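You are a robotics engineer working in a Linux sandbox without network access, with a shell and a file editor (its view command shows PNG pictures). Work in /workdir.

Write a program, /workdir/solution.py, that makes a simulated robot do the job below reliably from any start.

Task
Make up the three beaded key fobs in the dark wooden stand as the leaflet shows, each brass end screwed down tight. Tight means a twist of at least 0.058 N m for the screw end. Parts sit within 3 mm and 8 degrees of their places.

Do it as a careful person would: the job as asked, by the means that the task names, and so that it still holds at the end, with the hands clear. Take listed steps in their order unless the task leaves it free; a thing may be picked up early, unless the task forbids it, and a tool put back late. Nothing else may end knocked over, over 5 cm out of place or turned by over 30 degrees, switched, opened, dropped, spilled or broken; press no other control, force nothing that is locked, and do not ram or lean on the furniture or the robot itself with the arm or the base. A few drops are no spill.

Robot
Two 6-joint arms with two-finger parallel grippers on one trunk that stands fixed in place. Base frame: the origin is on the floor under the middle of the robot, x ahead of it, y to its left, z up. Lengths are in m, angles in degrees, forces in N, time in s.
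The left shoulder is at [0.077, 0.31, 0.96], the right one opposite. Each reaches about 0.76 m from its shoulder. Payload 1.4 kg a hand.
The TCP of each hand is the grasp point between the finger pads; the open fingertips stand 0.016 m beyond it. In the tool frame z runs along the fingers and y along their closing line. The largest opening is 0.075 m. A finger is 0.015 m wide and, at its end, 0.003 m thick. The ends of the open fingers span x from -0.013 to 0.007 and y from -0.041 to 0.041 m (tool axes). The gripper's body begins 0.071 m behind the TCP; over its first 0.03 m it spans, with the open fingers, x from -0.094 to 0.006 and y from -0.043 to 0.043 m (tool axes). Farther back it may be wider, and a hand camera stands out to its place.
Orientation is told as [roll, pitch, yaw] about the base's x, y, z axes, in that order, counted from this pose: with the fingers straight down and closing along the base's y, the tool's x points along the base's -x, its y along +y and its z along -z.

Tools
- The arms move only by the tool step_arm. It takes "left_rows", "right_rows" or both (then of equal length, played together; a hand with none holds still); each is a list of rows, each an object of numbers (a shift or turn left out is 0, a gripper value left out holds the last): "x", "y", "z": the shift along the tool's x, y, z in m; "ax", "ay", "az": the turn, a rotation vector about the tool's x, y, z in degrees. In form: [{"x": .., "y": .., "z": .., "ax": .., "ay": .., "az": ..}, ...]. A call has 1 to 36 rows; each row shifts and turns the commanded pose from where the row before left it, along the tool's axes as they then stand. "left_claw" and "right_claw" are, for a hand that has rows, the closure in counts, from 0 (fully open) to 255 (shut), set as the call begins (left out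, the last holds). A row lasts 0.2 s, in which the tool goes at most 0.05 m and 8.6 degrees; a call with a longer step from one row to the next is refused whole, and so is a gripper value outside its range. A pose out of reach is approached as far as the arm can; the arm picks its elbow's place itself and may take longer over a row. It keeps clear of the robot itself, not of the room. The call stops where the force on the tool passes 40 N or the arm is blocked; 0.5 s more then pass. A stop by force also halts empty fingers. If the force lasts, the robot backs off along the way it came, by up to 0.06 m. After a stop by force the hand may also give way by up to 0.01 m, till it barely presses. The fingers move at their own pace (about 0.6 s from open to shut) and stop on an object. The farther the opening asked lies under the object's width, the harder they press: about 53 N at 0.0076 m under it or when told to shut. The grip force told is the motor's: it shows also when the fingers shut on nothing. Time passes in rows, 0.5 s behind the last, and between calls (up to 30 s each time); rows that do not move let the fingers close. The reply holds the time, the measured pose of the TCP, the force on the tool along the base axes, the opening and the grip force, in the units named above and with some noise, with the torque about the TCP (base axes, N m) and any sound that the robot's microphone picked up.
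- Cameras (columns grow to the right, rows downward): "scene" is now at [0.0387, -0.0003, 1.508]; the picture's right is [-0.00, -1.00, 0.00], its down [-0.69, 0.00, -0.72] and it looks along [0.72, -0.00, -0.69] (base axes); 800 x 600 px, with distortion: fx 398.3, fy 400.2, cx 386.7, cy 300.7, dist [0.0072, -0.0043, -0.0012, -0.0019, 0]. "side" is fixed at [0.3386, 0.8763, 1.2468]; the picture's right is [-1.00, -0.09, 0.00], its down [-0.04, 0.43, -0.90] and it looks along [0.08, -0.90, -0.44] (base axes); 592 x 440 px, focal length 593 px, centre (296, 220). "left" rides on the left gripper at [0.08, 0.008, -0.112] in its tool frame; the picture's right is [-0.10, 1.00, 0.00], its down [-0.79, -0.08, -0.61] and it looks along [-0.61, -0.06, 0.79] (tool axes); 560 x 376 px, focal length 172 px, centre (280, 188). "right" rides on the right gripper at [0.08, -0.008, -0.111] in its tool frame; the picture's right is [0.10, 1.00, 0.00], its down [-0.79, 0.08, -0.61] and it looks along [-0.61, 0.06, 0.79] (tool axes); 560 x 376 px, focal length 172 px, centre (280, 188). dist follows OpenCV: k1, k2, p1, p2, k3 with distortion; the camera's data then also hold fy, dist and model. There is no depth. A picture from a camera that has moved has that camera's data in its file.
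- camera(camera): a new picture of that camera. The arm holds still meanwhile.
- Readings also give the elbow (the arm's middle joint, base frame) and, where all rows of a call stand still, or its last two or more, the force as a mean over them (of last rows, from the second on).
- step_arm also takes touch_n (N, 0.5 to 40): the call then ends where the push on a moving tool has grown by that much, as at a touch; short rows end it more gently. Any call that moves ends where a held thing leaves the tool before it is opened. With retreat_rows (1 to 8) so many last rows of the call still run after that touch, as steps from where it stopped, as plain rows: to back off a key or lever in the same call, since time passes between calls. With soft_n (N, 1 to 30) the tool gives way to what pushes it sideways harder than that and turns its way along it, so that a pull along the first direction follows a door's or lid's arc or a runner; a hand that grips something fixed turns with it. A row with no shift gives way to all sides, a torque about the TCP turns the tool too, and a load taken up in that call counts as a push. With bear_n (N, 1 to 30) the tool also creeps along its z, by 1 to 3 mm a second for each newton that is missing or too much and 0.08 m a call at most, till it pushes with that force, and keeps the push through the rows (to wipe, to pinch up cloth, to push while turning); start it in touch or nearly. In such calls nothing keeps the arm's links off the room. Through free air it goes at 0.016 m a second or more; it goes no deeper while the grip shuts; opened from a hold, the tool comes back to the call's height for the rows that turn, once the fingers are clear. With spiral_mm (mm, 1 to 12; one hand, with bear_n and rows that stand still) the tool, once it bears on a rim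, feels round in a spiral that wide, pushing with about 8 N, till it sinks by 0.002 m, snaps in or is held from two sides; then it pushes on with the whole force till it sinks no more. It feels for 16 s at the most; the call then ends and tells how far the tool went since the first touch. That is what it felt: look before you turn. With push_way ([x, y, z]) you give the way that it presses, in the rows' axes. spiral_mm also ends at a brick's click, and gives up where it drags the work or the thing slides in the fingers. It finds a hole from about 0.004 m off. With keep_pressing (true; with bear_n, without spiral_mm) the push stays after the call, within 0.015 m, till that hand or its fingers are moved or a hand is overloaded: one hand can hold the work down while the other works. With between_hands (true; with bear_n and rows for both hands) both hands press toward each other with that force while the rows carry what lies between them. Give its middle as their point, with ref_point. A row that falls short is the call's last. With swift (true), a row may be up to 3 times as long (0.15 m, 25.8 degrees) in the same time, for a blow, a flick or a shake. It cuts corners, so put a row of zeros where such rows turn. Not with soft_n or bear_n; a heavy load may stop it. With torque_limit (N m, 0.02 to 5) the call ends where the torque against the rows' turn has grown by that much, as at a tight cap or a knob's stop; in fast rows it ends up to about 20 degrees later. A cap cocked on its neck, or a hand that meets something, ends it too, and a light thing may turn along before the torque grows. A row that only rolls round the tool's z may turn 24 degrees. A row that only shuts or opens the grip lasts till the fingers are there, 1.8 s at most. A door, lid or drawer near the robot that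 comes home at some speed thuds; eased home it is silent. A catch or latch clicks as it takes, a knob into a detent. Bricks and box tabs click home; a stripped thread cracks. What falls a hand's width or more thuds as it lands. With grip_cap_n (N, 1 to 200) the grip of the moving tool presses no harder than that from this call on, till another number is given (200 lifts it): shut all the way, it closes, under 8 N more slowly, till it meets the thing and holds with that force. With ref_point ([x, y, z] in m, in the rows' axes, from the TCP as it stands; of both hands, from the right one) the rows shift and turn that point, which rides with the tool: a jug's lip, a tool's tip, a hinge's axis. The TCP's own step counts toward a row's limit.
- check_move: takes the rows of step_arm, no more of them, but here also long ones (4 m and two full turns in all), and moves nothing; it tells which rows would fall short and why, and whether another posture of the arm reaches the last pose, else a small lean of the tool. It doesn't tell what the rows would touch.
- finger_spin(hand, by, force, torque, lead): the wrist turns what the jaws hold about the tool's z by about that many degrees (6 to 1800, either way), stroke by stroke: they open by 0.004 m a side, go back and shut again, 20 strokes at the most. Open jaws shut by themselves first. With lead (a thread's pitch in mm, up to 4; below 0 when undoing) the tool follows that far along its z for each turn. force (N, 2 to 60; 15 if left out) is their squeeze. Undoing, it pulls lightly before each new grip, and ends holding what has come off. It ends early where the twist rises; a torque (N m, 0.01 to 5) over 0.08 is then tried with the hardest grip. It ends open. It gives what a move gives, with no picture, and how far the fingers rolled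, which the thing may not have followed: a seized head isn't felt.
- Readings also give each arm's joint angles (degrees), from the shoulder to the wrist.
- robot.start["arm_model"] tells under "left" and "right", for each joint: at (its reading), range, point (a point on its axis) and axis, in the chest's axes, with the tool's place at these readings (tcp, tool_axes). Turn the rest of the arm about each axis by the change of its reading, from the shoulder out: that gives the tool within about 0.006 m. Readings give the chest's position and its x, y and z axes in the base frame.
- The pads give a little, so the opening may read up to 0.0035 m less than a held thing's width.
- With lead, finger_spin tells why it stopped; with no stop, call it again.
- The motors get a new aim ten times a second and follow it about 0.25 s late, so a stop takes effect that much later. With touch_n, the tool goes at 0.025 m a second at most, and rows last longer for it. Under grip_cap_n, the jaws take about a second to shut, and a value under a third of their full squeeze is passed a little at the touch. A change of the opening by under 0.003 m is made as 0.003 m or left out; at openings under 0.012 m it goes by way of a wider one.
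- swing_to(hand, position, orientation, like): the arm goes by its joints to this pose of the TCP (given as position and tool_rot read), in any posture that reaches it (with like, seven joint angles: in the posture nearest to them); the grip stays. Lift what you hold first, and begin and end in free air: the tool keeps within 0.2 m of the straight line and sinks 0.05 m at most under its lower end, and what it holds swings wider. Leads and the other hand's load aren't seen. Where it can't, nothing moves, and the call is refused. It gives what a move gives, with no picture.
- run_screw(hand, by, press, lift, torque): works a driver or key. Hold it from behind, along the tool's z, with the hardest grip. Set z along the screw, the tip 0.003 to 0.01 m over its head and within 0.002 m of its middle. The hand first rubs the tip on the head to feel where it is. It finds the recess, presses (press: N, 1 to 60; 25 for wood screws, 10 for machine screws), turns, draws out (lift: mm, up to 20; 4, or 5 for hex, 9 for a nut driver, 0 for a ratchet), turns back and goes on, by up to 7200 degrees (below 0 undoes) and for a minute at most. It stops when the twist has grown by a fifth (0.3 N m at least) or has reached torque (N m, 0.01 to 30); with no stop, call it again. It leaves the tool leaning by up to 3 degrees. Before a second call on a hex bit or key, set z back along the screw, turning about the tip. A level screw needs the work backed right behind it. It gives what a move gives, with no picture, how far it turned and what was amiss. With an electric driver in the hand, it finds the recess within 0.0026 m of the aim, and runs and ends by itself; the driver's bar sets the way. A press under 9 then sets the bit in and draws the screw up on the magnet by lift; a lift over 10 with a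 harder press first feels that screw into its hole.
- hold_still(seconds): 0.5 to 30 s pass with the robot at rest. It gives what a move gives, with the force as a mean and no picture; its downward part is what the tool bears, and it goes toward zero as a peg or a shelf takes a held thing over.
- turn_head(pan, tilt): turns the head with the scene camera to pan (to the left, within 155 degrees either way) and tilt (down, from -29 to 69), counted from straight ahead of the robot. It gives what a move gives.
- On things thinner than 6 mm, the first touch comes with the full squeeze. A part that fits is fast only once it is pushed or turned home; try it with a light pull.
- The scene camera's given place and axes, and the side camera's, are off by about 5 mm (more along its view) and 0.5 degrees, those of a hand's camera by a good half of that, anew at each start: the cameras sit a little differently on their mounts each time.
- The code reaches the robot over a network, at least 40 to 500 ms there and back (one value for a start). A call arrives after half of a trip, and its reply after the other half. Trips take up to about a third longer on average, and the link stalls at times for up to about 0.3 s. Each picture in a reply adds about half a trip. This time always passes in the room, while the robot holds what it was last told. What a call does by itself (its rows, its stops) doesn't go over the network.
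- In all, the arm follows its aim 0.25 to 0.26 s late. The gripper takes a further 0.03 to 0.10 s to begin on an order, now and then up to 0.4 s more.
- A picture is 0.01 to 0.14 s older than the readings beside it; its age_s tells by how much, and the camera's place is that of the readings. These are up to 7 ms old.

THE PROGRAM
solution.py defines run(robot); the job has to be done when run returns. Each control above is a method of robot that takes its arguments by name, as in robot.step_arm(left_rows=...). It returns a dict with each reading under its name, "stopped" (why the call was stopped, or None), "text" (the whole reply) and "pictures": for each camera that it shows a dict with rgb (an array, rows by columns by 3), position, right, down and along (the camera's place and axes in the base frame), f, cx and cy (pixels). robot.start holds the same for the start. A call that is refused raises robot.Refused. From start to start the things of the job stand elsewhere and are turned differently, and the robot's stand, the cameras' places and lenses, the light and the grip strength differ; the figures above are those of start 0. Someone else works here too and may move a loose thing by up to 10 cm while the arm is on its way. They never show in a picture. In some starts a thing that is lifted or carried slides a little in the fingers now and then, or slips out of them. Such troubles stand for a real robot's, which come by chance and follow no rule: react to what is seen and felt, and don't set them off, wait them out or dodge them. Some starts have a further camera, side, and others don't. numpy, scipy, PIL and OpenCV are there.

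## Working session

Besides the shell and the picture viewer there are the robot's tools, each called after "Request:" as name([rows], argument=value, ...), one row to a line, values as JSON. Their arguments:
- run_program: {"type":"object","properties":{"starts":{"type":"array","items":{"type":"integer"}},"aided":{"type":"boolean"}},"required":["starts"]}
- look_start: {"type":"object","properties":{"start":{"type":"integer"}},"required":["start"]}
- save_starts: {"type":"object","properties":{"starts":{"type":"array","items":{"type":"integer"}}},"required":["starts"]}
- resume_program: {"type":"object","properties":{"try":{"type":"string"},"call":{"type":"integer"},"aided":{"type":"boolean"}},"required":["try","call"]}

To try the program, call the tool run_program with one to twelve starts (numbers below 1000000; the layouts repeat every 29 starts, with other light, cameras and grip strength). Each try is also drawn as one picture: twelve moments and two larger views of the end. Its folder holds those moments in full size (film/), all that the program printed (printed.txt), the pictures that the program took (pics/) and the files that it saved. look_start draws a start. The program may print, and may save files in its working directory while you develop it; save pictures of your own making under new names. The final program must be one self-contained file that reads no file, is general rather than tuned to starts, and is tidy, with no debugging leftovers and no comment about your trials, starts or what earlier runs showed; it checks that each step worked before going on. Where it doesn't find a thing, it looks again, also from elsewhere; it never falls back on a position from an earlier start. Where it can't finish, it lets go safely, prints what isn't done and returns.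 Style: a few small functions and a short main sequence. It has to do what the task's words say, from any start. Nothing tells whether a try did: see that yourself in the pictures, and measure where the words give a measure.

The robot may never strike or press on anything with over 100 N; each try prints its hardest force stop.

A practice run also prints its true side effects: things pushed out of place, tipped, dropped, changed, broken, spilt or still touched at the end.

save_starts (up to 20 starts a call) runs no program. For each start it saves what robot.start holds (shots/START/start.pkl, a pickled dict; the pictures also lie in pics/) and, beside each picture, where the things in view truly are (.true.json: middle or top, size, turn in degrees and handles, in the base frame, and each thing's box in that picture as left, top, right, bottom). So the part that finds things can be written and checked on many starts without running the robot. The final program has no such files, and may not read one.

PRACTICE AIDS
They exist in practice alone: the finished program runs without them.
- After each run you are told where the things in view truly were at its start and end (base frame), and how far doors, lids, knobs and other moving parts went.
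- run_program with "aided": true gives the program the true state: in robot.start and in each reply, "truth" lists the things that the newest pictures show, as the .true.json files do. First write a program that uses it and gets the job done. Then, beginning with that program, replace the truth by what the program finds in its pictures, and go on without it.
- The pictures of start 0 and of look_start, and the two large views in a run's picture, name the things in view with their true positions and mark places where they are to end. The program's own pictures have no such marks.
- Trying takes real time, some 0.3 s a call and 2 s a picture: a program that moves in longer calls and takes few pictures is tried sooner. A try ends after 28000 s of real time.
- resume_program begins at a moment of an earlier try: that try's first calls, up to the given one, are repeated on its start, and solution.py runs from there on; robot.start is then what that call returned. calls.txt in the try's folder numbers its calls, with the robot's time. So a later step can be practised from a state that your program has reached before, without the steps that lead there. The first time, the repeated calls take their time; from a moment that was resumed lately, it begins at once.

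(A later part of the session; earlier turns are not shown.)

```bash
cd /workdir && cat src/f_steps.py
```

```text
# ---------------------------------------------------------------- taking and setting down

def sight(bench, plan, shape):
    """Comes in over a part; returns its foot as the hand's camera finds it, and the pictures."""
    arm, foot, views = plan.arm, plan.source, []
    bench.tried.append(foot)
    aside = min((way * 0.06 * plan.first[:, 1] for way in (1, -1)), key=lambda shift: stretch_cost(
        arm, foot + shift + 0.1 * EZ, plan.first) + 10 * max(foot[0] + shift[0] - bench.stand[0], 0) + abs(foot[1] + shift[1]))
    aside = aside if shape is BAR else np.zeros(3)
    arm.travel(GRIP_POINT, foot + aside, plan.first, claw=OPEN)
    for offset, reach in ((aside + 0.08 * EZ, 0.015), (0.055 * EZ if shape is BAR else 0.04 * EZ, 0.006)):
        arm.bring(GRIP_POINT, foot + offset + plan.hold * EZ, plan.first, step=0.015)
        views.append(arm.look())
        foot = locate(views, shape.pieces, foot, reach)[0]
        report('sight', arm, views[-1], shape, foot, shows(views[-1], shape.pieces, foot), foot - plan.source)  # DEBUG
        check(shows(views[-1], shape.pieces, foot) > 0.38, f'no {shape.name} is where it was seen')
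    return foot, views


def grasp(plan, shape, foot):
    """Closes the fingers on a standing part and notes where its foot is in the hand."""
    arm = plan.arm
    check(arm.lower(GRIP_POINT, foot + plan.hold * EZ, plan.first), 'the fingers met something')
    arm.grip(60 if shape is BAR else 20)
    check(abs(arm.gap - shape.gap) < 0.002, f'the fingers did not close on the {shape.name}')
    arm.look()
    arm.held, arm.errand = arm.rot.T @ (foot - arm.p) * [1, 0, 1], (shape, foot, plan.first)
    note('held', arm.held * 1000, 'aside', (arm.rot.T @ (foot - arm.p))[1] * 1000, 'gap', arm.gap)  # DEBUG


def check_held(arm):
    shape = arm.errand[0]
    check(abs(arm.gap - shape.gap) < (0.0015 if shape is BAR else 0.003), f'the {shape.name} slipped out of the fingers')


def follow_held(arm):
    """Looks at the held part and follows it if it has slid; returns the picture."""
    shape, view, foot = arm.errand[0], arm.look(), arm.place_of(arm.held)
    seen, score = locate([view], BAR_HEAD if shape is BAR else shape.pieces, foot, 0.006, (arm.rot[:, 1], EZ))
    aside, rise = (seen - foot) @ arm.rot[:, 1], (seen - foot)[2]
    report('in hand', arm, view, shape, foot, score, np.array([0, aside, rise]))  # DEBUG
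    check_held(arm)
    if score > 0.55:
        arm.held = arm.held + 0.6 * aside * EY + arm.rot[2] * rise * (shape is not BAR and abs(rise) > 0.0014)
    return view


def come_over(arm, goal, rot):
    """Carries the held part to just over a goal, and returns two pictures taken on the way down."""
    arm.travel(arm.held, goal, rot)
    views = []
    for rise in (0.028, 0.012):
        arm.bring(arm.held, goal + rise * EZ, rot, step=0.012)
        views.append(follow_held(arm))
    return views


def put_down(arm, spot, rot):
    """Stands the held part on a level place, or a bar in a socket."""
    if arm.errand[0] is BAR:
        come_over(arm, np.r_[spot[:2], HOLDER_TOP], rot)
        push_into_slot(arm, np.r_[spot[:2], HOLDER_TOP], rot)
    else:
        come_over(arm, spot + 0.012 * EZ, rot)
        arm.lower(arm.held, spot, rot, push=0.007)
    arm.ease()
    arm.let_go()


def drag(arm, centre, way, stops):
    """Slides the bearing part along a line through a centre, from stop to stop, till it sinks."""
    level = arm.p[2]
    for stop in stops:
        push = np.sign(stop) * way
        while (arm.place_of(arm.held) - centre) @ push < abs(stop) and arm.strain @ push < 0.022:
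            astray = (centre - arm.place_of(arm.held)) * (EX + EY - way)
            arm.move(arm.p + 0.0014 * push + 0.4 * astray - 0.0002 * EZ * (arm.strain[2] > -BEARING_LAG))
            trace(arm, arm.held, None)  # DEBUG
            if arm.p[2] < level - 0.0018:
                arm.move(arm.p - arm.strain * [0.8, 0.8, 0])
                return True
    return False


def look_back(arm, foot, rot):
    """Draws the open hand up from a part and gives pictures of it, from two heights."""
    for rise in (0.05, 0.08):
        goal = np.r_[foot[:2], max(foot[2] + rise, arm.place_of(GRIP_POINT)[2] + 0.025)]
        if arm.joints_for(goal - rot @ GRIP_POINT, rot) is not None:
            arm.bring(GRIP_POINT, goal, rot, step=0.012)
        yield arm.look()


def stands(view, shape, foot, low, high):
    """Whether a part shows in its place, no lower and no higher than that."""
    across = view.tool[1][:, 1]
    seen, score = locate([view], shape.pieces, foot, 0.006, (across, EZ))
    report('confirm', None, view, shape, foot, score, np.array([0, (seen - foot) @ across, (seen - foot)[2]]))  # DEBUG
    return score > 0.5 and abs((seen - foot) @ across) < 0.003 and low < (seen - foot)[2] < high


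# ---------------------------------------------------------------- bars

def push_into_slot(arm, slot, rot):
    """Lowers the held bar well into a slot, dragging it across or along where it catches."""
    goal = slot - (TAB - 0.002) * EZ
    arm.lower(arm.held, goal - 0.0006 * EX, rot, run_up=TAB + 0.006, step=0.002, push=0.007)
    for _ in range(4):
        depth = slot[2] - arm.place_of(arm.held)[2]
        note('depth', depth * 1000)  # DEBUG
        check_held(arm)
        if depth > 0.009:
            return True
        way, reach = (EX, 0.005) if depth < 0.0025 else (EY, 0.004)
        if not drag(arm, slot, way, reach * np.array([0.7, -0.7, 1, -1])):
            return False
        arm.strain[2] = max(arm.strain[2], -0.003)
        arm.creep(arm.held, goal, rot, step=0.002, push=0.008)
    return False


def draw_bar(bench, plan):
    """Takes a bar out of the holder, and sets the grip right by the socket that it leaves."""
    arm, foot = plan.arm, sight(bench, plan, BAR)[0]
    grasp(plan, BAR, foot)
    p, rot = arm.p, arm.rot
    arm.move(arm.p + 0.036 * EZ, step=0.008)
    view = arm.look()
    socket, score = locate([view], slot_outline(bench.holder[1]), np.r_[foot[:2], HOLDER_TOP], 0.005)
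    report('socket', arm, view, BAR, socket, score, socket - foot)  # DEBUG
    if score > 0.75:
        foot = np.r_[socket[:2], foot[2]]
        arm.held, arm.errand = rot.T @ (foot - p) * [1, 0, 1], (BAR, foot, plan.first)


def plan_from_holder(bench, kind, z, target, holds, yaw=None):
    """The easiest plan for a part in the holder, and its socket."""
    options = [(plan_carry(bench, arm, bench.on_holder(socket, z), target, hold, yaw), socket)
               for arm in bench.arms for socket in bench.sockets[kind] for hold in holds]
    plan, socket = min(options, key=lambda item: item[0].cost + 60 * item[0].hold + 20 * bench.tries_at(item[0].source))
    check(plan.cost < np.inf, f'no arm can bring a {kind} to its place')
    show(plan)  # DEBUG
    return plan, socket


def set_bar(bench, fob):
    """Moves a bar from the holder into a slot of the stand."""
    bench.survey()
    check(bench.holder is not None, 'the holder is not to be seen')
    plan, socket = plan_from_holder(bench, 'bar', TRAY_Z, bench.slots[fob] - TAB * EZ, (0.05, 0.072), bench.holder[1])
    arm = plan.arm
    draw_bar(bench, plan)
    for _ in range(5):
        views = come_over(arm, bench.slots[fob], plan.second)
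        slot, score = locate(views, slot_outline(0), bench.slots[fob], 0.005)
        report('slot', arm, views[-1], BAR, slot, score, slot - bench.slots[fob])  # DEBUG
        check(score > 0.7, 'the slot does not show')
        bench.slots[fob] = slot
        if push_into_slot(arm, slot, plan.second):
            break
    else:
        raise Trouble('the bar does not go into its slot')
    arm.ease()
    arm.let_go()
    bench.sockets['bar'].remove(socket)
    bench.stacks[fob] = [BAR]
    foot = slot - TAB * EZ
    note('BAR OK', any(stands(view, BAR, foot, -0.002, 0.0045) for view in look_back(arm, foot, plan.second)))  # DEBUG


# ---------------------------------------------------------------- beads

def plan_bead(bench, colour, shape, seat):
    """A plan for the likeliest such bead, and the spot to leave it on if the other arm has to go on with it."""
    def doubt(bead):
        return bench.tries_at(bead.foot) + 1.5 * (colour_name(bead.colour) != colour)

    found = [bead for bead in bench.beads if colour_miss(bead.colour, colour) < 5]
    found = [bead for bead in found if doubt(bead) == min(map(doubt, found))]
    check(found, f'no {colour} {shape.name} bead is to be seen')
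    if colour in ('white', 'yellow'):
        found = [(max if shape is DISC else min)(found, key=lambda bead: bead.colour[2] - bead.ground[2])]
    plan = cheapest(plan_carry(bench, arm, bead.foot, seat, shape.hold) for arm in bench.arms for bead in found)
    if plan and plan.cost < 14:
        return plan, None
    cost, relay, spot = plan_relay(bench, found[0].foot, seat, shape.hold)
    if plan and plan.cost < cost + 6:
        return plan, None
    check(cost < np.inf, f'no arm can bring the {colour} bead to its bar')
    return relay, spot


def take_bead(bench, plan, colour, shape):
    """Picks up a bead once the hand's camera has shown it to be of the right colour and shape."""
    foot, views = sight(bench, plan, shape)
    seen, other = side_colour(views[0], shape, foot, bench.stand), DISC if shape is BARREL else BARREL
    ratio = locate(views, other.pieces, foot, 0.004)[1] / locate(views, shape.pieces, foot, 0.001)[1]
    note('colour', colour, shape.name, seen, colour_name(seen), ratio)  # DEBUG
    check(colour_name(seen) == colour and ratio < 1, f'that is no {colour} {shape.name} bead')
    grasp(plan, shape, foot)


def thread(bench, arm, fob, rot):
    """Lowers the held bead over the tip of a bar."""
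    tip = bench.tip(fob)
    for shift in (-0.0007, -0.0027, 0.0013, -0.0007, -0.0045, 0.0035):
        come_over(arm, tip, rot)
        if arm.lower(arm.held, tip + shift * ahead_of(rot) - 0.008 * EZ, rot, run_up=0.016, push=0.009):
            return check_held(arm)
        note('blocked at', (arm.place_of(arm.held) - tip) * 1000)  # DEBUG
    raise Trouble('the bead does not go over the tip')


def add_bead(bench, fob, colour, shape):
    """Finds a bead and threads it onto a bar, by way of the mat where one arm cannot do it."""
    seat = bench.seat(fob, len(bench.stacks[fob]))
    for _ in range(3):
        bench.survey()
        plan, spot = plan_bead(bench, colour, shape, seat + 0.004 * EZ)
        show(plan, spot)  # DEBUG
        take_bead(bench, plan, colour, shape)
        if spot is None:
            break
        put_down(plan.arm, spot, plan.second)
    else:
        raise Trouble('the bead does not come within reach')
    arm = plan.arm
    thread(bench, arm, fob, plan.second)
    arm.bring(arm.held, (seat + arm.place_of(arm.held)) / 2, plan.second, step=0.004)
    arm.bring(arm.held, seat + 0.004 * EZ, plan.second, step=0.004)
    note('release', (arm.place_of(arm.held) - seat) * 1000, arm.gap)  # DEBUG
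    arm.let_go()
    bench.stacks[fob].append(shape)
    for view in look_back(arm, seat, plan.second):  # DEBUG
        seen = side_colour(view, shape, seat, bench.stand)  # DEBUG
        note('BEAD OK', colour, stands(view, shape, seat, -0.003, 0.003), seen, colour_name(seen), colour_miss(seen, colour))  # DEBUG


# ---------------------------------------------------------------- brass ends

def arc(arm, point, centre, tilt, start, end):
    """Joint readings that turn the hand from one heading to another, with a point of it kept at a centre."""
    headings = np.linspace(start, end, int(abs(end - start) / 7) + 2)[1:]
    path = [arm.joints_for(centre - aim(heading, tilt) @ point, aim(heading, tilt)) for heading in headings]
    check(all(q is not None for q in path), 'a turn is out of reach')
    return path


def lifts_the_beads(bench, arm, fob):
    """Pulls lightly at the held end and sees whether the bar and its beads come along."""
    centre, top, foot = arm.place_of(arm.held), bench.stacks[fob][-1], bench.seat(fob, len(bench.stacks[fob]) - 1)
    for _ in range(10):
        if arm.place_of(arm.held)[2] < centre[2] + 0.005:
            arm.move(arm.p + 0.004 * EZ)
    view, lifted = arm.look(), arm.place_of(arm.held)[2] - centre[2]
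    seen, score = locate([view], top.pieces[:1], foot + lifted / 2 * EZ, 0.007, (arm.rot[:, 1], EZ))
    report('pull', arm, view, top, foot, score, np.array([lifted, 0, (seen - foot)[2]]))  # DEBUG
    return seen[2] - foot[2] > lifted / 2


def start_thread(bench, arm, fob, tilt):
    """Sets the held end on the tip and turns it till it has caught the thread."""
    tip = bench.tip(fob)
    width, _, first, last = plan_strokes(bench, arm, tip + END.hold * EZ, [tilt])
    check(width > 20, 'the brass end cannot be turned')
    first, last = (first + last) / 2 + np.array([0.5, -0.5]) * min(width, 80)
    note('first stroke', first, last, tilt)  # DEBUG
    come_over(arm, tip, aim(last, tilt))
    for shift in (-0.0007, -0.0025, 0.0012, -0.0007, -0.004, 0.003):
        rot = aim(first, tilt)
        come_over(arm, tip, rot)
        arm.lower(arm.held, tip + shift * ahead_of(rot) - 0.008 * EZ, rot, run_up=0.016, push=0.009)
        foot = arm.place_of(arm.held)
        note('set on', (foot - tip) * 1000, arm.strain * 1000)  # DEBUG
        arm.send(arc(arm, arm.held, np.r_[tip[:2], foot[2]], tilt, first, last))
        note('turned', (arm.place_of(arm.held) - tip) * 1000)  # DEBUG
        check_held(arm)
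        if lifts_the_beads(bench, arm, fob):
            arm.strain = np.zeros(3)
            arm.creep(arm.held, np.r_[tip[:2], foot[2]], aim(last, tilt), push=0.012)
            note('back down', (arm.place_of(arm.held) - tip) * 1000)  # DEBUG
            return
    raise Trouble('the brass end does not catch the thread')


def add_end(bench, fob):
    """Takes a brass end from the holder and starts it on a bar."""
    bench.survey()
    check(bench.holder is not None, 'the holder is not to be seen')
    plan, socket = plan_from_holder(bench, 'end', HOLDER_TOP, bench.tip(fob), [END.hold])
    grasp(plan, END, sight(bench, plan, END)[0])
    start_thread(bench, plan.arm, fob, tilt_of(plan.second))
    plan.arm.let_go()
    bench.sockets['end'].remove(socket)


def stroke(arm, centre, tilt, start, end, **options):
    """Takes the end afresh and turns it clockwise; returns by how many degrees."""
    rot = aim(start, tilt)
    arm.send(arc(arm, PAD, centre, tilt, heading_of(arm.rot), start), AJAR, wait=2)
    for _ in range(5):
        if np.abs(arm.place_of(PAD) - centre).max() > 0.0013:
            arm.bring(PAD, centre, rot)
    here = arm.place_of(PAD)
    arm.send(arc(arm, PAD, np.r_[centre[:2], here[2]], tilt, start, end), SHUT, wait=5, grip_cap_n=30, **options)
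    note('stroke', (here - centre) * 1000, (arm.place_of(PAD) - centre) * 1000, 'gap', arm.gap, 'by', start - heading_of(arm.rot), arm.reply[arm.name + '_torque'], arm.reply.get('sound', ''))  # DEBUG
    check(abs(arm.gap - END.gap) < 0.002, 'the brass end is not between the fingers')
    return start - heading_of(arm.rot)


def tighten(bench, fob):
    """Turns an end that has caught its thread, stroke by stroke, till it stops and the fingers slip on it."""
    centre = bench.tip(fob) + 0.0028 * EZ
    (width, tilt, start, end), arm = max(((plan_strokes(bench, arm, centre - 0.006 * EZ, range(34, 59, 4)), arm)
                                          for arm in bench.arms), key=lambda item: item[0][0])
    check(width > 20, 'no arm can turn the brass end')
    note('strokes', arm.name, tilt, start, end)  # DEBUG
    for other in bench.arms:
        if other is not arm:
            other.park()
    middle, views = (start + end) / 2, []
    arm.travel(GRIP_POINT, centre, aim(middle, tilt), claw=AJAR)
    for heading in (end, middle, start):
        arm.send(arc(arm, PAD, centre + 0.026 * EZ, tilt, heading_of(arm.rot), heading))
        views.append(arm.look())
    foot, score = locate(views, END.pieces, bench.tip(fob) - 0.003 * EZ, 0.004)
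    report('end on', arm, views[-1], END, foot, score, foot - bench.tip(fob))  # DEBUG
    arm.bring(PAD, centre, aim(start, tilt), step=0.005)
    total, stops = 0.0, 0
    while (stops < 2 or total < 1500) and total < 3400:
        total += max(stroke(arm, centre, tilt, start, end, torque_limit=0.08), 40)
        stops = stops + 1 if arm.reply['stopped'] else 0
    note('total', total, stops)  # DEBUG
    stroke(arm, centre, tilt, middle + 15, middle - 15)
    arm.let_go()
    foot = bench.tip(fob) - 0.0068 * EZ
    for view in look_back(arm, foot, arm.rot):  # DEBUG
        note('END OK', stands(view, END, foot, -0.003, 0.002))  # DEBUG
```

```bash
cd /workdir && cat src/d_arm.py
```

```text
# ---------------------------------------------------------------- arms

class Arm:
    """One arm, with the difference between its readings and its true pose learnt from the mat's grid."""

    def __init__(self, bench, name):
        self.bench, self.robot, self.name, self.side = bench, bench.robot, name, 1 if name == 'left' else -1
        self.errors, self.doubt, self.sights = np.zeros(len(ERROR_SPREAD)), np.diag(ERROR_SPREAD ** 2), []
        self.play, self.q, self.drifts = np.zeros(6), None, []
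        self.tcp_shift, self.strain, self.held, self.errand = np.zeros(3), np.zeros(3), None, None
        start = self.robot.start
        view, rot = View(start['pictures'][name]), tool_axes(*start[name + '_tool_rot'])
        self.mount = rot.T @ (view.at - start[name + '_position']), rot.T @ view.rot
        self.read(start)

    def read(self, reply):
        self.reply = reply
        self.gap, self.force = reply[self.name + '_finger_gap'], np.array(reply[self.name + '_force'])
        self.set_told(np.array(reply[self.name + '_position']), tool_axes(*reply[self.name + '_tool_rot']))

    def set_told(self, p, rot):
        q = inverse(self.side, p, rot)
        if q is None:
            q = np.radians(np.delete(self.reply[self.name + '_joint angles'], 2))
        self.play = self.play if self.q is None else self.play_at(q)
        self.q, self.told = q, (p, rot)
        self.p, self.rot = self.true_pose(q, self.play)

    def play_at(self, q):
        return np.clip(self.play + self.q - q, -JOINT_PLAY, JOINT_PLAY)

    def model(self, q, play):
        """Tool pose, camera pose, and how the camera pose changes with the errors."""
        e, base = self.errors, shoulder(self.side)
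        terms = np.hstack([np.eye(6), np.diag(q - np.radians([0, 40, 80, 30, 90, 0])), np.diag(play)])
        p, rot, points, axes = forward(self.side, q + play + terms @ e[12:])
        at, look = p + rot @ (self.mount[0] + e[6:9]), rot @ self.mount[1] @ turn(e[9:12])
        slope = np.block([[np.eye(3), np.zeros((3, 6)), look, axes.T @ terms],
                          [np.cross(np.eye(3), at - base).T, np.eye(3), rot, np.zeros((3, 3)),
                           np.cross(axes, at - points).T @ terms]])
        lean, foot = turn(e[:3]), base + e[3:6]
        return lean @ (p + rot @ self.tcp_shift - base) + foot, lean @ rot, lean @ (at - base) + foot, lean @ look, slope

    def true_pose(self, q, play):
        """The model's tool pose, set right by what the latest pictures from like postures showed."""
        p, rot = self.model(q, play)[:2]
        fix, total = np.zeros(6), 0.01
        for age, (posture, drift) in enumerate(self.drifts):
            weight = 0.35 ** age * np.exp(-4 * np.sum((q - posture) ** 2))
            fix, total = fix + weight * drift, total + weight
        return p + fix[3:] / total, turn(fix[:3] / total) @ rot

    def refit(self):
        info, pull = np.diag(ERROR_SPREAD ** -2), -self.errors / ERROR_SPREAD ** 2
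        for q, play, rot, at, weight in self.sights[:10] + self.sights[10:][-50:]:
            _, _, model_at, model_rot, slope = self.model(q, play)
            miss = np.r_[turn_of(rot @ model_rot.T), at - model_at]
            trust = 1 / (1 + miss @ weight @ miss / 40) if len(self.sights) > 8 else 1
            info, pull = info + trust * slope.T @ weight @ slope, pull + trust * slope.T @ weight @ miss
        self.doubt = np.linalg.inv(info)
        self.errors = self.errors + self.doubt @ pull

    def learn(self, fit):
        """Takes a camera pose from the grid into the model, unless it may belong to another square."""
        noise = np.diag(np.r_[[0.0012] * 3, [0.0004] * 3] ** 2)
        _, _, at, rot, slope = self.model(self.q, self.play)
        miss = np.r_[turn_of(fit.rot @ rot.T), fit.at - at]
        odds = miss @ np.linalg.solve(slope @ self.doubt @ slope.T + fit.spread + 2 * noise, miss)
        self.last_fit = fit.share, odds, np.r_[np.degrees(miss[:3]), miss[3:] * 1000], False  # DEBUG
        if fit.share < (0.4 if len(self.sights) > 4 else 0.6) or odds > (160 if fit.share > 0.6 else 40):
            return
        self.last_fit = self.last_fit[:3] + (True,)  # DEBUG
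        self.sights.append((self.q, self.play, fit.rot, fit.at, np.linalg.inv(fit.spread + noise)))
        for _ in range(1 if len(self.sights) > 8 else 4):
            self.refit()
        p, _, at, rot, _ = self.model(self.q, self.play)
        noise = noise * max(1, odds / 4)
        fix = noise @ np.linalg.solve(fit.spread + noise, np.r_[turn_of(fit.rot @ rot.T), fit.at - at])
        self.drifts = [(self.q, np.r_[fix[:3], fix[3:] + np.cross(fix[:3], p - at)])] + self.drifts[:5]

    def pose_view(self, view):
        """Gives a picture just taken the true pose of the hand and of its camera."""
        self.p, self.rot = view.tool = self.true_pose(self.q, self.play)
        view.at = self.p + self.rot @ (self.mount[0] + self.errors[6:9] - self.tcp_shift)
        view.rot = self.rot @ self.mount[1] @ turn(self.errors[9:12])
        return view

    def look(self):
        """A picture of the hand's camera, with its true pose."""
        reply = self.robot.camera(camera=self.name)
        view, origin = View(reply['pictures'][self.name]), self.bench.origin
        rot = view.rot @ self.mount[1].T
        self.set_told(view.at - rot @ self.mount[0], rot)
        fit = fit_mat(self.pose_view(view), origin)
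        if len(self.sights) < 6:
            fit = max(fit, fit_mat(seek_mat(view, origin), origin), key=lambda fit: fit.share)
        self.learn(fit)
        self.pose_view(view)
        record(self, view, reply)  # DEBUG
        return view

    def shift_frame(self, shift):
        self.errors[3:6] += shift
        self.sights = [(q, play, rot, at + shift, weight) for q, play, rot, at, weight in self.sights]
        self.set_told(*self.told)

    def measure_fingers(self, views):
        """Puts the TCP where the open fingers show in the pictures."""
        view, (p, rot) = views[-1], views[-1].tool
        rays = view.rays(find_fingertips(views, view.pixel(p + (FINGERTIP + np.outer([1, -1], EY) * 0.0385) @ rot.T)))
        rays = rays @ view.rot.T @ rot
        rays = rays / rays[:, 2:]
        middle = rot.T @ (view.at - p) + rays.mean(0) * 0.0775 / np.linalg.norm(rays[0] - rays[1])
        if np.abs(middle - FINGERTIP).max() < 0.005:
            self.tcp_shift = self.tcp_shift + middle - FINGERTIP
        note('fingers', self.name, (middle - FINGERTIP) * 1000)  # DEBUG

    def rough_joints(self, p, rot):
        base, lean = shoulder(self.side), turn(self.errors[:3])
        q = inverse(self.side, lean.T @ (p - base - self.errors[3:6]) + base, lean.T @ rot)
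        return None if q is None else q - self.errors[12:18]

    def joints_for(self, p, rot):
        """The readings at which the tool truly has this pose, or None out of reach."""
        q = self.rough_joints(p, rot)
        if q is None:
            return None
        for _ in range(3):
            got_p, got_rot = self.true_pose(q, self.play_at(q))
            tcp, _, points, axes = forward(self.side, q)
            slope, miss = np.vstack([axes.T, np.cross(axes, tcp - points).T]), np.r_[turn_of(rot @ got_rot.T), p - got_p]
            q = q + np.linalg.solve(slope.T @ slope + 1e-6 * np.eye(6), slope.T @ miss)
        return q if np.all((q > JOINT_RANGE[:, 0]) & (q < JOINT_RANGE[:, 1])) else None

    def rows_through(self, path):
        rows, last, (p, rot) = [], self.q, self.told
        for q in path:
            end_p, end_rot = forward(self.side, q)[:2]
            count = int(max(np.linalg.norm(end_p - p) / 0.035, np.linalg.norm(turn_of(end_rot @ rot.T)) / 0.125,
                            np.abs(q - last).max() / 0.15)) + 1
            for share in np.arange(1, count + 1) / count:
                next_p, next_rot = forward(self.side, last + (q - last) * share)[:2]
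                step = np.r_[rot.T @ (next_p - p), np.degrees(turn_of(rot.T @ next_rot))]
                rows.append(dict(zip(('x', 'y', 'z', 'ax', 'ay', 'az'), step.tolist())))
                p, rot = next_p, next_rot
            last = q
        return rows

    def send(self, path, claw=None, wait=0, **options):
        """Sets the claw, waits some rows and goes through a list of joint readings; tells whether it got through."""
        rows = [{'x': 0.0}] * wait + self.rows_through(path)
        if claw is not None:
            options[self.name + '_claw'] = claw
        for first in range(0, len(rows), 36):
            self.read(self.robot.step_arm(**{self.name + '_rows': rows[first:first + 36]}, **options))
            if self.reply['stopped']:
                note('STOPPED', self.reply['stopped'])  # DEBUG
                return False
        return True

    def move(self, p, rot=None, step=0.03, **options):
        """Goes straight to a true pose. What it falls short by adds up in strain."""
        rot = self.rot if rot is None else rot
        spin = turn_of(rot @ self.rot.T)
        count = int(max(np.linalg.norm(p - self.p) / step, np.linalg.norm(spin) / 0.11)) + 1
        path = [self.joints_for(self.p + (p - self.p) * share, turn(spin * share) @ self.rot)
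                for share in np.arange(1, count + 1) / count]
        check(path[-1] is not None, 'a place is out of reach')
        check(self.send([q for q in path if q is not None], **options), 'the arm was stopped')
        self.strain = self.strain + p - self.p

    def place_of(self, point):
        return self.p + self.rot @ point

    def bring(self, point, goal, rot, **options):
        """Takes a point that rides with the tool to a goal."""
        self.move(goal - rot @ point, rot, **options)

    def creep(self, point, goal, rot, step=0.0025, push=BEARING_LAG):
        """Lowers a point to a goal in short steps, steering gently; False if it comes to bear first."""
        while self.place_of(point)[2] > goal[2] + step / 2:
            if self.strain[2] < -push:
                return False
            here = self.place_of(point)
            self.bring(point, here + (goal - here) * [0.6, 0.6, 0] - step * EZ, rot)
            trace(self, point, goal)  # DEBUG
        return True

    def lower(self, point, goal, rot, run_up=0.012, **options):
        """Comes down to just over a goal and creeps the rest of the way."""
        self.bring(point, goal + run_up * EZ, rot, step=0.008)
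        self.strain = np.zeros(3)
        return self.creep(point, goal, rot, **options)

    def ease(self):
        """Takes back most of the push."""
        self.move(self.p - self.strain * [0.5, 0.5, 0.7])

    def grip(self, force):
        check(self.send([], SHUT, wait=6, grip_cap_n=force), 'the arm was stopped')

    def let_go(self):
        self.send([], AJAR, wait=3)
        self.held = None

    def rise(self, point=GRIP_POINT):
        """Lifts a point that rides with the tool to the height for travel."""
        lack = TRAVEL_Z + 0.004 - self.place_of(point)[2]
        if lack > 0.008:
            goals = [self.p + lack * EZ - back * ahead_of(self.rot) for back in (0, 0.006, 0.015, 0.03, 0.06)]
            self.move(next((goal for goal in goals if self.joints_for(goal, self.rot) is not None), goals[-1]), step=0.012)

    def travel(self, point, goal, rot, **options):
        """Carries a point over everything to above a goal, keeping in front of the leaflet."""
        self.rise(point)
        here, front = self.place_of(point), self.bench.stand[0]
        if here[0] > front + 0.02 and abs(here[1] - goal[1]) > 0.03:
            self.bring(point, np.r_[front - 0.01, here[1], TRAVEL_Z], self.rot)
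        self.bring(point, np.r_[goal[:2], TRAVEL_Z], rot, **options)

    def park(self):
        """Goes back beside the trunk, out of the scene camera's way."""
        beside = 0.0 if self.bench.stand is None else self.bench.stand[1] * self.side
        home = np.array([0.22, self.side * max(0.3, beside + (0.40 if self.side > 0 else 0.33)), 0.95])
        if np.linalg.norm(home - self.p) > 0.03:
            self.rise()
            self.move(home, aim(0, 0))

    def calibrate(self):
        """Looks at the mat from several postures to learn the arm's errors."""
        far, views = min(self.bench.stand[0] - 0.06, 0.54), []
        for x, y, z, swing, tilt in ((.44, .14, .92, 0, 18), (.45, .12, .9, 15, 25), (.48, .16, .91, -20, 35),
                                     (far, .08, .91, 0, 45), (.44, 0, .9, -20, 20), (far - .02, -.03, .9, 15, 42),
                                     (.48, .24, .89, 15, 25), (.42, .1, .89, -10, 10)):
            p = np.array([x, y * self.side, z])
            rot = aim(self.bearing(p) + swing * self.side, tilt)
            if self.joints_for(p, rot) is not None:
                self.move(p, rot, claw=0)
                views.append(self.look())
        check(len(self.sights) > 4, "the mat's grid does not show")
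        self.measure_fingers(views)
        return views

    def bearing(self, p):
        away = p - shoulder(self.side)
        return np.degrees(np.arctan2(away[1], away[0]))
```

```bash
cd /workdir && cat src/e_bench.py; cat dev/debug.py
```

```text
# ---------------------------------------------------------------- the bench

class Bench:
    """The robot and what it knows of the table."""

    def __init__(self, robot):
        self.robot, self.origin, self.stand = robot, np.zeros(2), None
        self.arms, self.anchored = [Arm(self, 'right'), Arm(self, 'left')], []
        self.scene, self.holder, self.beads, self.tried, self.failures = None, None, [], [], 0
        self.slots, self.stacks = [], [[], [], []]
        self.sockets = {'bar': list(BAR_SOCKETS), 'end': list(END_SOCKETS)}

    def look_over(self, pan, tilt):
        for arm in self.arms:
            arm.park()
        self.robot.turn_head(pan=pan, tilt=tilt)
        self.scene = View(self.robot.camera(camera='scene')['pictures']['scene'])

    def settle_in(self):
        """Finds the stand and ties both arms to it."""
        for pose in HEAD_POSES:
            if self.stand is None:
                self.look_over(*pose)
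                self.stand = find_stand([self.scene], (0.58, -0.05), (0.2, 0.25))
        check(self.stand is not None, 'the stand is not to be seen')
        self.slots = [np.r_[self.stand + (0, y), STAND_TOP] for y in SLOT_Y]
        for arm in self.arms:
            if arm not in self.anchored:
                self.anchor(arm, arm.calibrate())
                arm.park()

    def anchor(self, arm, views):
        """Picks, of the grid's like squares, the one that puts the stand where the scene camera saw it."""
        seen = find_stand(views, self.stand, (0.06, 0.06))
        check(seen is not None, "the stand does not show in the hand's pictures")
        shift = self.stand - seen
        if self.anchored:
            shift = np.round(shift / MAT_PITCH) * MAT_PITCH
        else:
            self.origin = self.origin + shift
        note('anchor', arm.name, (self.stand - seen) * 1000, shift * 1000)  # DEBUG
        arm.shift_frame(np.r_[shift, 0])
        self.anchored.append(arm)

    def survey(self):
        """Finds the loose things anew, with the head turned another way after each failed try."""
        self.look_over(*HEAD_POSES[self.failures % len(HEAD_POSES)])
        self.holder = find_holder(self.scene, self.stand)
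        self.beads = [blob for blob in find_blobs(self.scene, self.stand) if self.is_bead(blob)]
        record_scene(self)  # DEBUG

    def on_holder(self, place, z):
        middle, yaw = self.holder
        return np.r_[middle, z] + turn(EZ * np.radians(yaw)) @ np.r_[place, 0]

    def tries_at(self, foot):
        return sum(np.linalg.norm(foot - place) < 0.015 for place in self.tried)

    def tip(self, fob):
        return self.slots[fob] + (BAR.height - TAB) * EZ

    def seat(self, fob, level):
        """Where the foot of the bead with that number belongs; the bar counts as the first part."""
        return self.slots[fob] + (COLLAR + sum(shape.height for shape in self.stacks[fob][1:level])) * EZ

    def is_bead(self, blob):
        """Whether a blob is coloured like a bead and lies on a tray or the mat, off the holder and the leaflet."""
        name, away = colour_name(blob.colour), blob.foot[:2] - self.stand
        if self.holder is not None:
            local = turn(-EZ * np.radians(self.holder[1]))[:2, :2] @ (blob.foot[:2] - self.holder[0])
            if np.all(np.abs(local) < HOLDER_SIZE / 2 + (0.012, 0.008)):
                return False
        return (blob.ground[0] < 0.24 and away[0] < (-0.035 if abs(away[1]) < 0.15 else 0.16)
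                and colour_miss(blob.colour, name) < 3.5 and blob.strength > (1.7 if name == 'white' else 2.6))

    def columns(self, spare):
        """Upright cylinders (x, y, radius, top) round all that stands about, but for what stands at spare."""
        wide = [(*self.stand + (0, y), 0.034, STAND_TOP) for y in np.linspace(-0.11, 0.11, 9)]
        thin = [(*bead.foot[:2], 0.0105, bead.foot[2] + BARREL.height) for bead in self.beads]
        thin += [(*self.tip(fob)[:2], 0.011, self.tip(fob)[2] + 0.012) for fob in range(3) if self.stacks[fob]]
        if self.holder is not None:
            wide += [(*self.on_holder((0, y), 0)[:2], 0.032, HOLDER_TOP) for y in np.linspace(-0.06, 0.06, 5)]
            thin += [(*self.on_holder(at, 0)[:2], 0.004, HOLDER_TOP + BAR.height - TAB) for at in self.sockets['bar']]
            thin += [(*self.on_holder(at, 0)[:2], 0.009, HOLDER_TOP + END.height) for at in self.sockets['end']]
        return np.array(wide + [column for column in thin if np.linalg.norm(column[:2] - spare[:2]) > 0.012])

    def free_spots(self):
        """Places on the bare mat in front of the stand."""
        log, points = self.scene.from_above(MAT_Z, self.stand - (0.12, 0), (0.12, 0.3), 0.005)
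        tints = tint(log) - mat_tint(self.scene, self.stand)
        bare = np.pad((np.abs(tints[..., 2]) < 0.3) & (np.abs(tints[..., :2]).max(2) < 0.09), 1)
        room = ndi.distance_transform_edt(bare)[1:-1, 1:-1] * 0.005
        return points[::4, ::4][room[::4, ::4] > 0.032] + 0.0005 * EZ


# ---------------------------------------------------------------- planning

TILTS, HEADINGS = np.arange(22, 53, 3.0), np.arange(-72, 73, 6.0)
Plan = collections.namedtuple('Plan', 'cost arm source first second hold')


def stretch_cost(arm, point, rot):
    """How near the arm is to the end of its reach with its grip at a point."""
    q = arm.rough_joints(point - rot @ GRIP_POINT, rot)
    if q is None or min((q - JOINT_RANGE[:, 0]).min(), (JOINT_RANGE[:, 1] - q).min()) < 0.07 or q[2] < 0.56:
        return np.inf
    return (max(0.95 - q[2], 0) / 0.18) ** 2


def pose_cost(arm, point, heading, tilt, columns, top):
    """How awkward it is to come down on a point this way."""
    rot = aim(heading, tilt)
    cost = stretch_cost(arm, point, rot)
    if cost == np.inf:
        return cost
    balls = point + (HAND[:, :3] - GRIP_POINT) @ rot.T
    across = np.linalg.norm(balls[:, None, :2] - columns[:, :2], axis=2) - columns[:, 2]
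    room = np.hypot(across.clip(0), (balls[:, 2:] - columns[:, 3]).clip(0)).min(1) - HAND[:, 3]
    room[0] = min(room[0], balls[0, 2] - HAND[0, 3] - TRAY_Z - 0.006)
    if room.min() < 0.002:
        return np.inf
    return (max(cost, stretch_cost(arm, np.r_[point[:2], top], rot)) + (((0.012 - room).clip(0) / 0.004) ** 2).sum()
            + ((heading - arm.bearing(point)) / 22) ** 2 + ((tilt - 32) / 18) ** 2)


def pose_costs(bench, arm, foot, hold, yaw=0.0):
    columns, point = bench.columns(foot), foot + hold * EZ
    return np.array([[pose_cost(arm, point, heading + yaw, tilt, columns, TRAVEL_Z + hold) for heading in HEADINGS]
                     for tilt in TILTS])


def plan_carry(bench, arm, source, target, hold, yaw=None):
    """The tool axes to take a part with and to set it down with; with yaw, the part must turn back by that much."""
    first, second = pose_costs(bench, arm, source, hold, yaw or 0.0), pose_costs(bench, arm, target, hold)
    total = first[:, :, None] + second[:, None, :]
    if yaw is not None:
        total = np.where(np.eye(len(HEADINGS)), total, np.inf)
    tilt, start, end = np.unravel_index(total.argmin(), total.shape)
    return Plan(total.min(), arm, source, aim(HEADINGS[start] + (yaw or 0.0), TILTS[tilt]),
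                aim(HEADINGS[end], TILTS[tilt]), hold)


def cheapest(plans):
    plan = min(plans, key=lambda plan: plan.cost, default=None)
    return plan if plan and plan.cost < np.inf else None


def plan_relay(bench, source, target, hold):
    """A plan to a free spot from which the other arm can go on, and that spot."""
    first, second = sorted(bench.arms, key=lambda arm: np.linalg.norm(source - shoulder(arm.side)))
    spots = sorted(bench.free_spots(), key=lambda spot: max(np.linalg.norm(spot - shoulder(side)) for side in (1, -1)))
    options = []
    for spot in spots[:24:2]:
        plan = plan_carry(bench, first, source, spot, hold)
        options.append((plan.cost + plan_carry(bench, second, spot, target, hold).cost, plan, spot))
    return min(options, key=lambda option: option[0], default=(np.inf, None, None))


def plan_strokes(bench, arm, point, tilts):
    """The width, the tilt and the two headings of the widest easy turn about a point."""
    columns, best = bench.columns(point), (0, 0, 0, 0)
    for tilt in tilts:
        easy = [heading for heading in range(-66, 67, 3) if pose_cost(arm, point, heading, tilt, columns, point[2] + 0.03)
                - ((heading - arm.bearing(point)) / 22) ** 2 < 6]
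        run = max(np.split(easy, np.nonzero(np.diff(easy) > 3)[0] + 1), key=len)
        if len(run) and run[-1] - run[0] > best[0]:
            best = run[-1] - run[0], tilt, run[-1], run[0]
    return best




import pickle
np.set_printoptions(precision=2, suppress=True, linewidth=220)
CALLS, OFFS, OFFSET = [0], [], np.zeros(3)
def note(*a):
    a = [round(x, 4) if isinstance(x, float) else x for x in a]
    with open('notes.txt', 'a') as f:
        if TRACE: print('   trace', *TRACE, file=f); TRACE.clear()
        print(*a, file=f)
TRACE = []
def trace(arm, point, goal):
    p = arm.place_of(point)
    if goal is not None: TRACE.goal = goal
    TRACE.append('(%.1f %.1f %.1f|%.0f %.0f %.0f)' % (*((p - TRACE.goal) * 1000), *arm.strain * 1000))
class Trace(list): goal = 0
TRACE = Trace()
def dump(d):
    with open('log.pkl', 'ab') as f: pickle.dump(d, f)
def slim(view): return {k: v for k, v in view.__dict__.items() if k not in ('rgb', 'image')}
def record(arm, view, reply):
    view.truth, view.call = reply.get('truth'), CALLS[0]
    if arm in arm.bench.anchored and len(OFFS) < 40 and arm.gap > 0.03:
        for t in view.truth or []:
            g = np.r_[t['centre'][:2], TRAY_Z]; u = view.pixel(g)
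            if t['name'].split()[0] not in ('bead', 'white') and t['foot_top_z'][0] < 0.746 and t['foot_top_z'][0] > 0.743 and np.linalg.norm(g - view.at) < 0.27 and 30 < u[0] < 530 and 20 < u[1] < 150:
                f, q = locate([view], (DISC if 'disc' in t['name'] else BARREL).pieces, g, 0.016)
                if q > 0.65: OFFS.append(f - g); OFFSET[:] = np.median(OFFS, 0)
    dump(dict(kind='look', name=arm.name, view=slim(view), q=arm.q, gap=arm.gap, held=arm.held, call=CALLS[0], fit=getattr(arm, 'last_fit', None)))
    f = getattr(arm, 'last_fit', (0, 0, 0))
    if not f[3]: note('  NOFIT #%d' % CALLS[0], arm.name, 'share %.2f odds %.0f' % f[:2], f[2])
def record_scene(bench):
    dump(dict(kind='scene', view=slim(bench.scene), call=CALLS[0], stand=bench.stand, truth=LAST[0].get('truth')))
    note('survey #%d' % CALLS[0], 'holder', bench.holder and (bench.holder[0] * 1000, round(bench.holder[1], 1)), ' '.join(colour_name(b.colour) for b in bench.beads))
def report(what, arm, view, shape, foot, score, extra):
    T = [t for t in view.truth or [] if (shape.name == 'bar') == (t['name'] == 'bead bar')]; s = ''
    if T and shape.name != 'end':
        t = min(T, key=lambda t: np.linalg.norm(np.r_[t['centre'][:2], t['foot_top_z'][0]] - foot))
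        s = 'truth %s %s tilt %s' % (t['name'].split()[0], ((foot - OFFSET - np.r_[t['centre'][:2], t['foot_top_z'][0] + 0.0004]) * 1000).round(1), t['tilt'])
    dump(dict(kind='report', what=what, shape=shape.name, foot=foot, score=score, extra=extra, call=view.call))
    note(' ', what, '#%d' % view.call, shape.name, 'score %.2f' % score, (extra * 1000).round(1), s)
def show(plan, spot=None):
    note('plan', plan.arm.name, 'cost %.1f' % plan.cost, plan.source * 1000, 'headings %.0f %.0f tilt %.0f' % (heading_of(plan.first), heading_of(plan.second), tilt_of(plan.first)), 'hold', plan.hold, '' if spot is None else ('via', spot * 1000))
def store(bench, what):
    keep = lambda o, drop: {k: v for k, v in o.__dict__.items() if k not in drop}
    dump(dict(kind='store', what=what, call=CALLS[0], offset=OFFSET.copy(), stacks=[[x.name for x in st] for st in bench.stacks], bench=keep(bench, ('robot', 'arms', 'scene', 'beads', 'stacks', 'anchored')), arms=[keep(a, ('robot', 'bench', 'reply', 'errand')) for a in bench.arms]))
    note('call', CALLS[0], 'offset', OFFSET * 1000, len(OFFS))
LAST = [None]
class Counted:
    def __init__(self, robot): self._robot = robot; self.start = robot.start; self.Refused = robot.Refused
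    def __getattr__(self, name):
        def call(**k):
            CALLS[0] += 1; LAST[0] = getattr(self._robot, name)(**k); return LAST[0]
        return call
_run = run
def run(robot):
    try: _run(Counted(robot))
    except Exception:
        import traceback; note(traceback.format_exc()); print('CRASH', traceback.format_exc()[-200:])
_print = print
```

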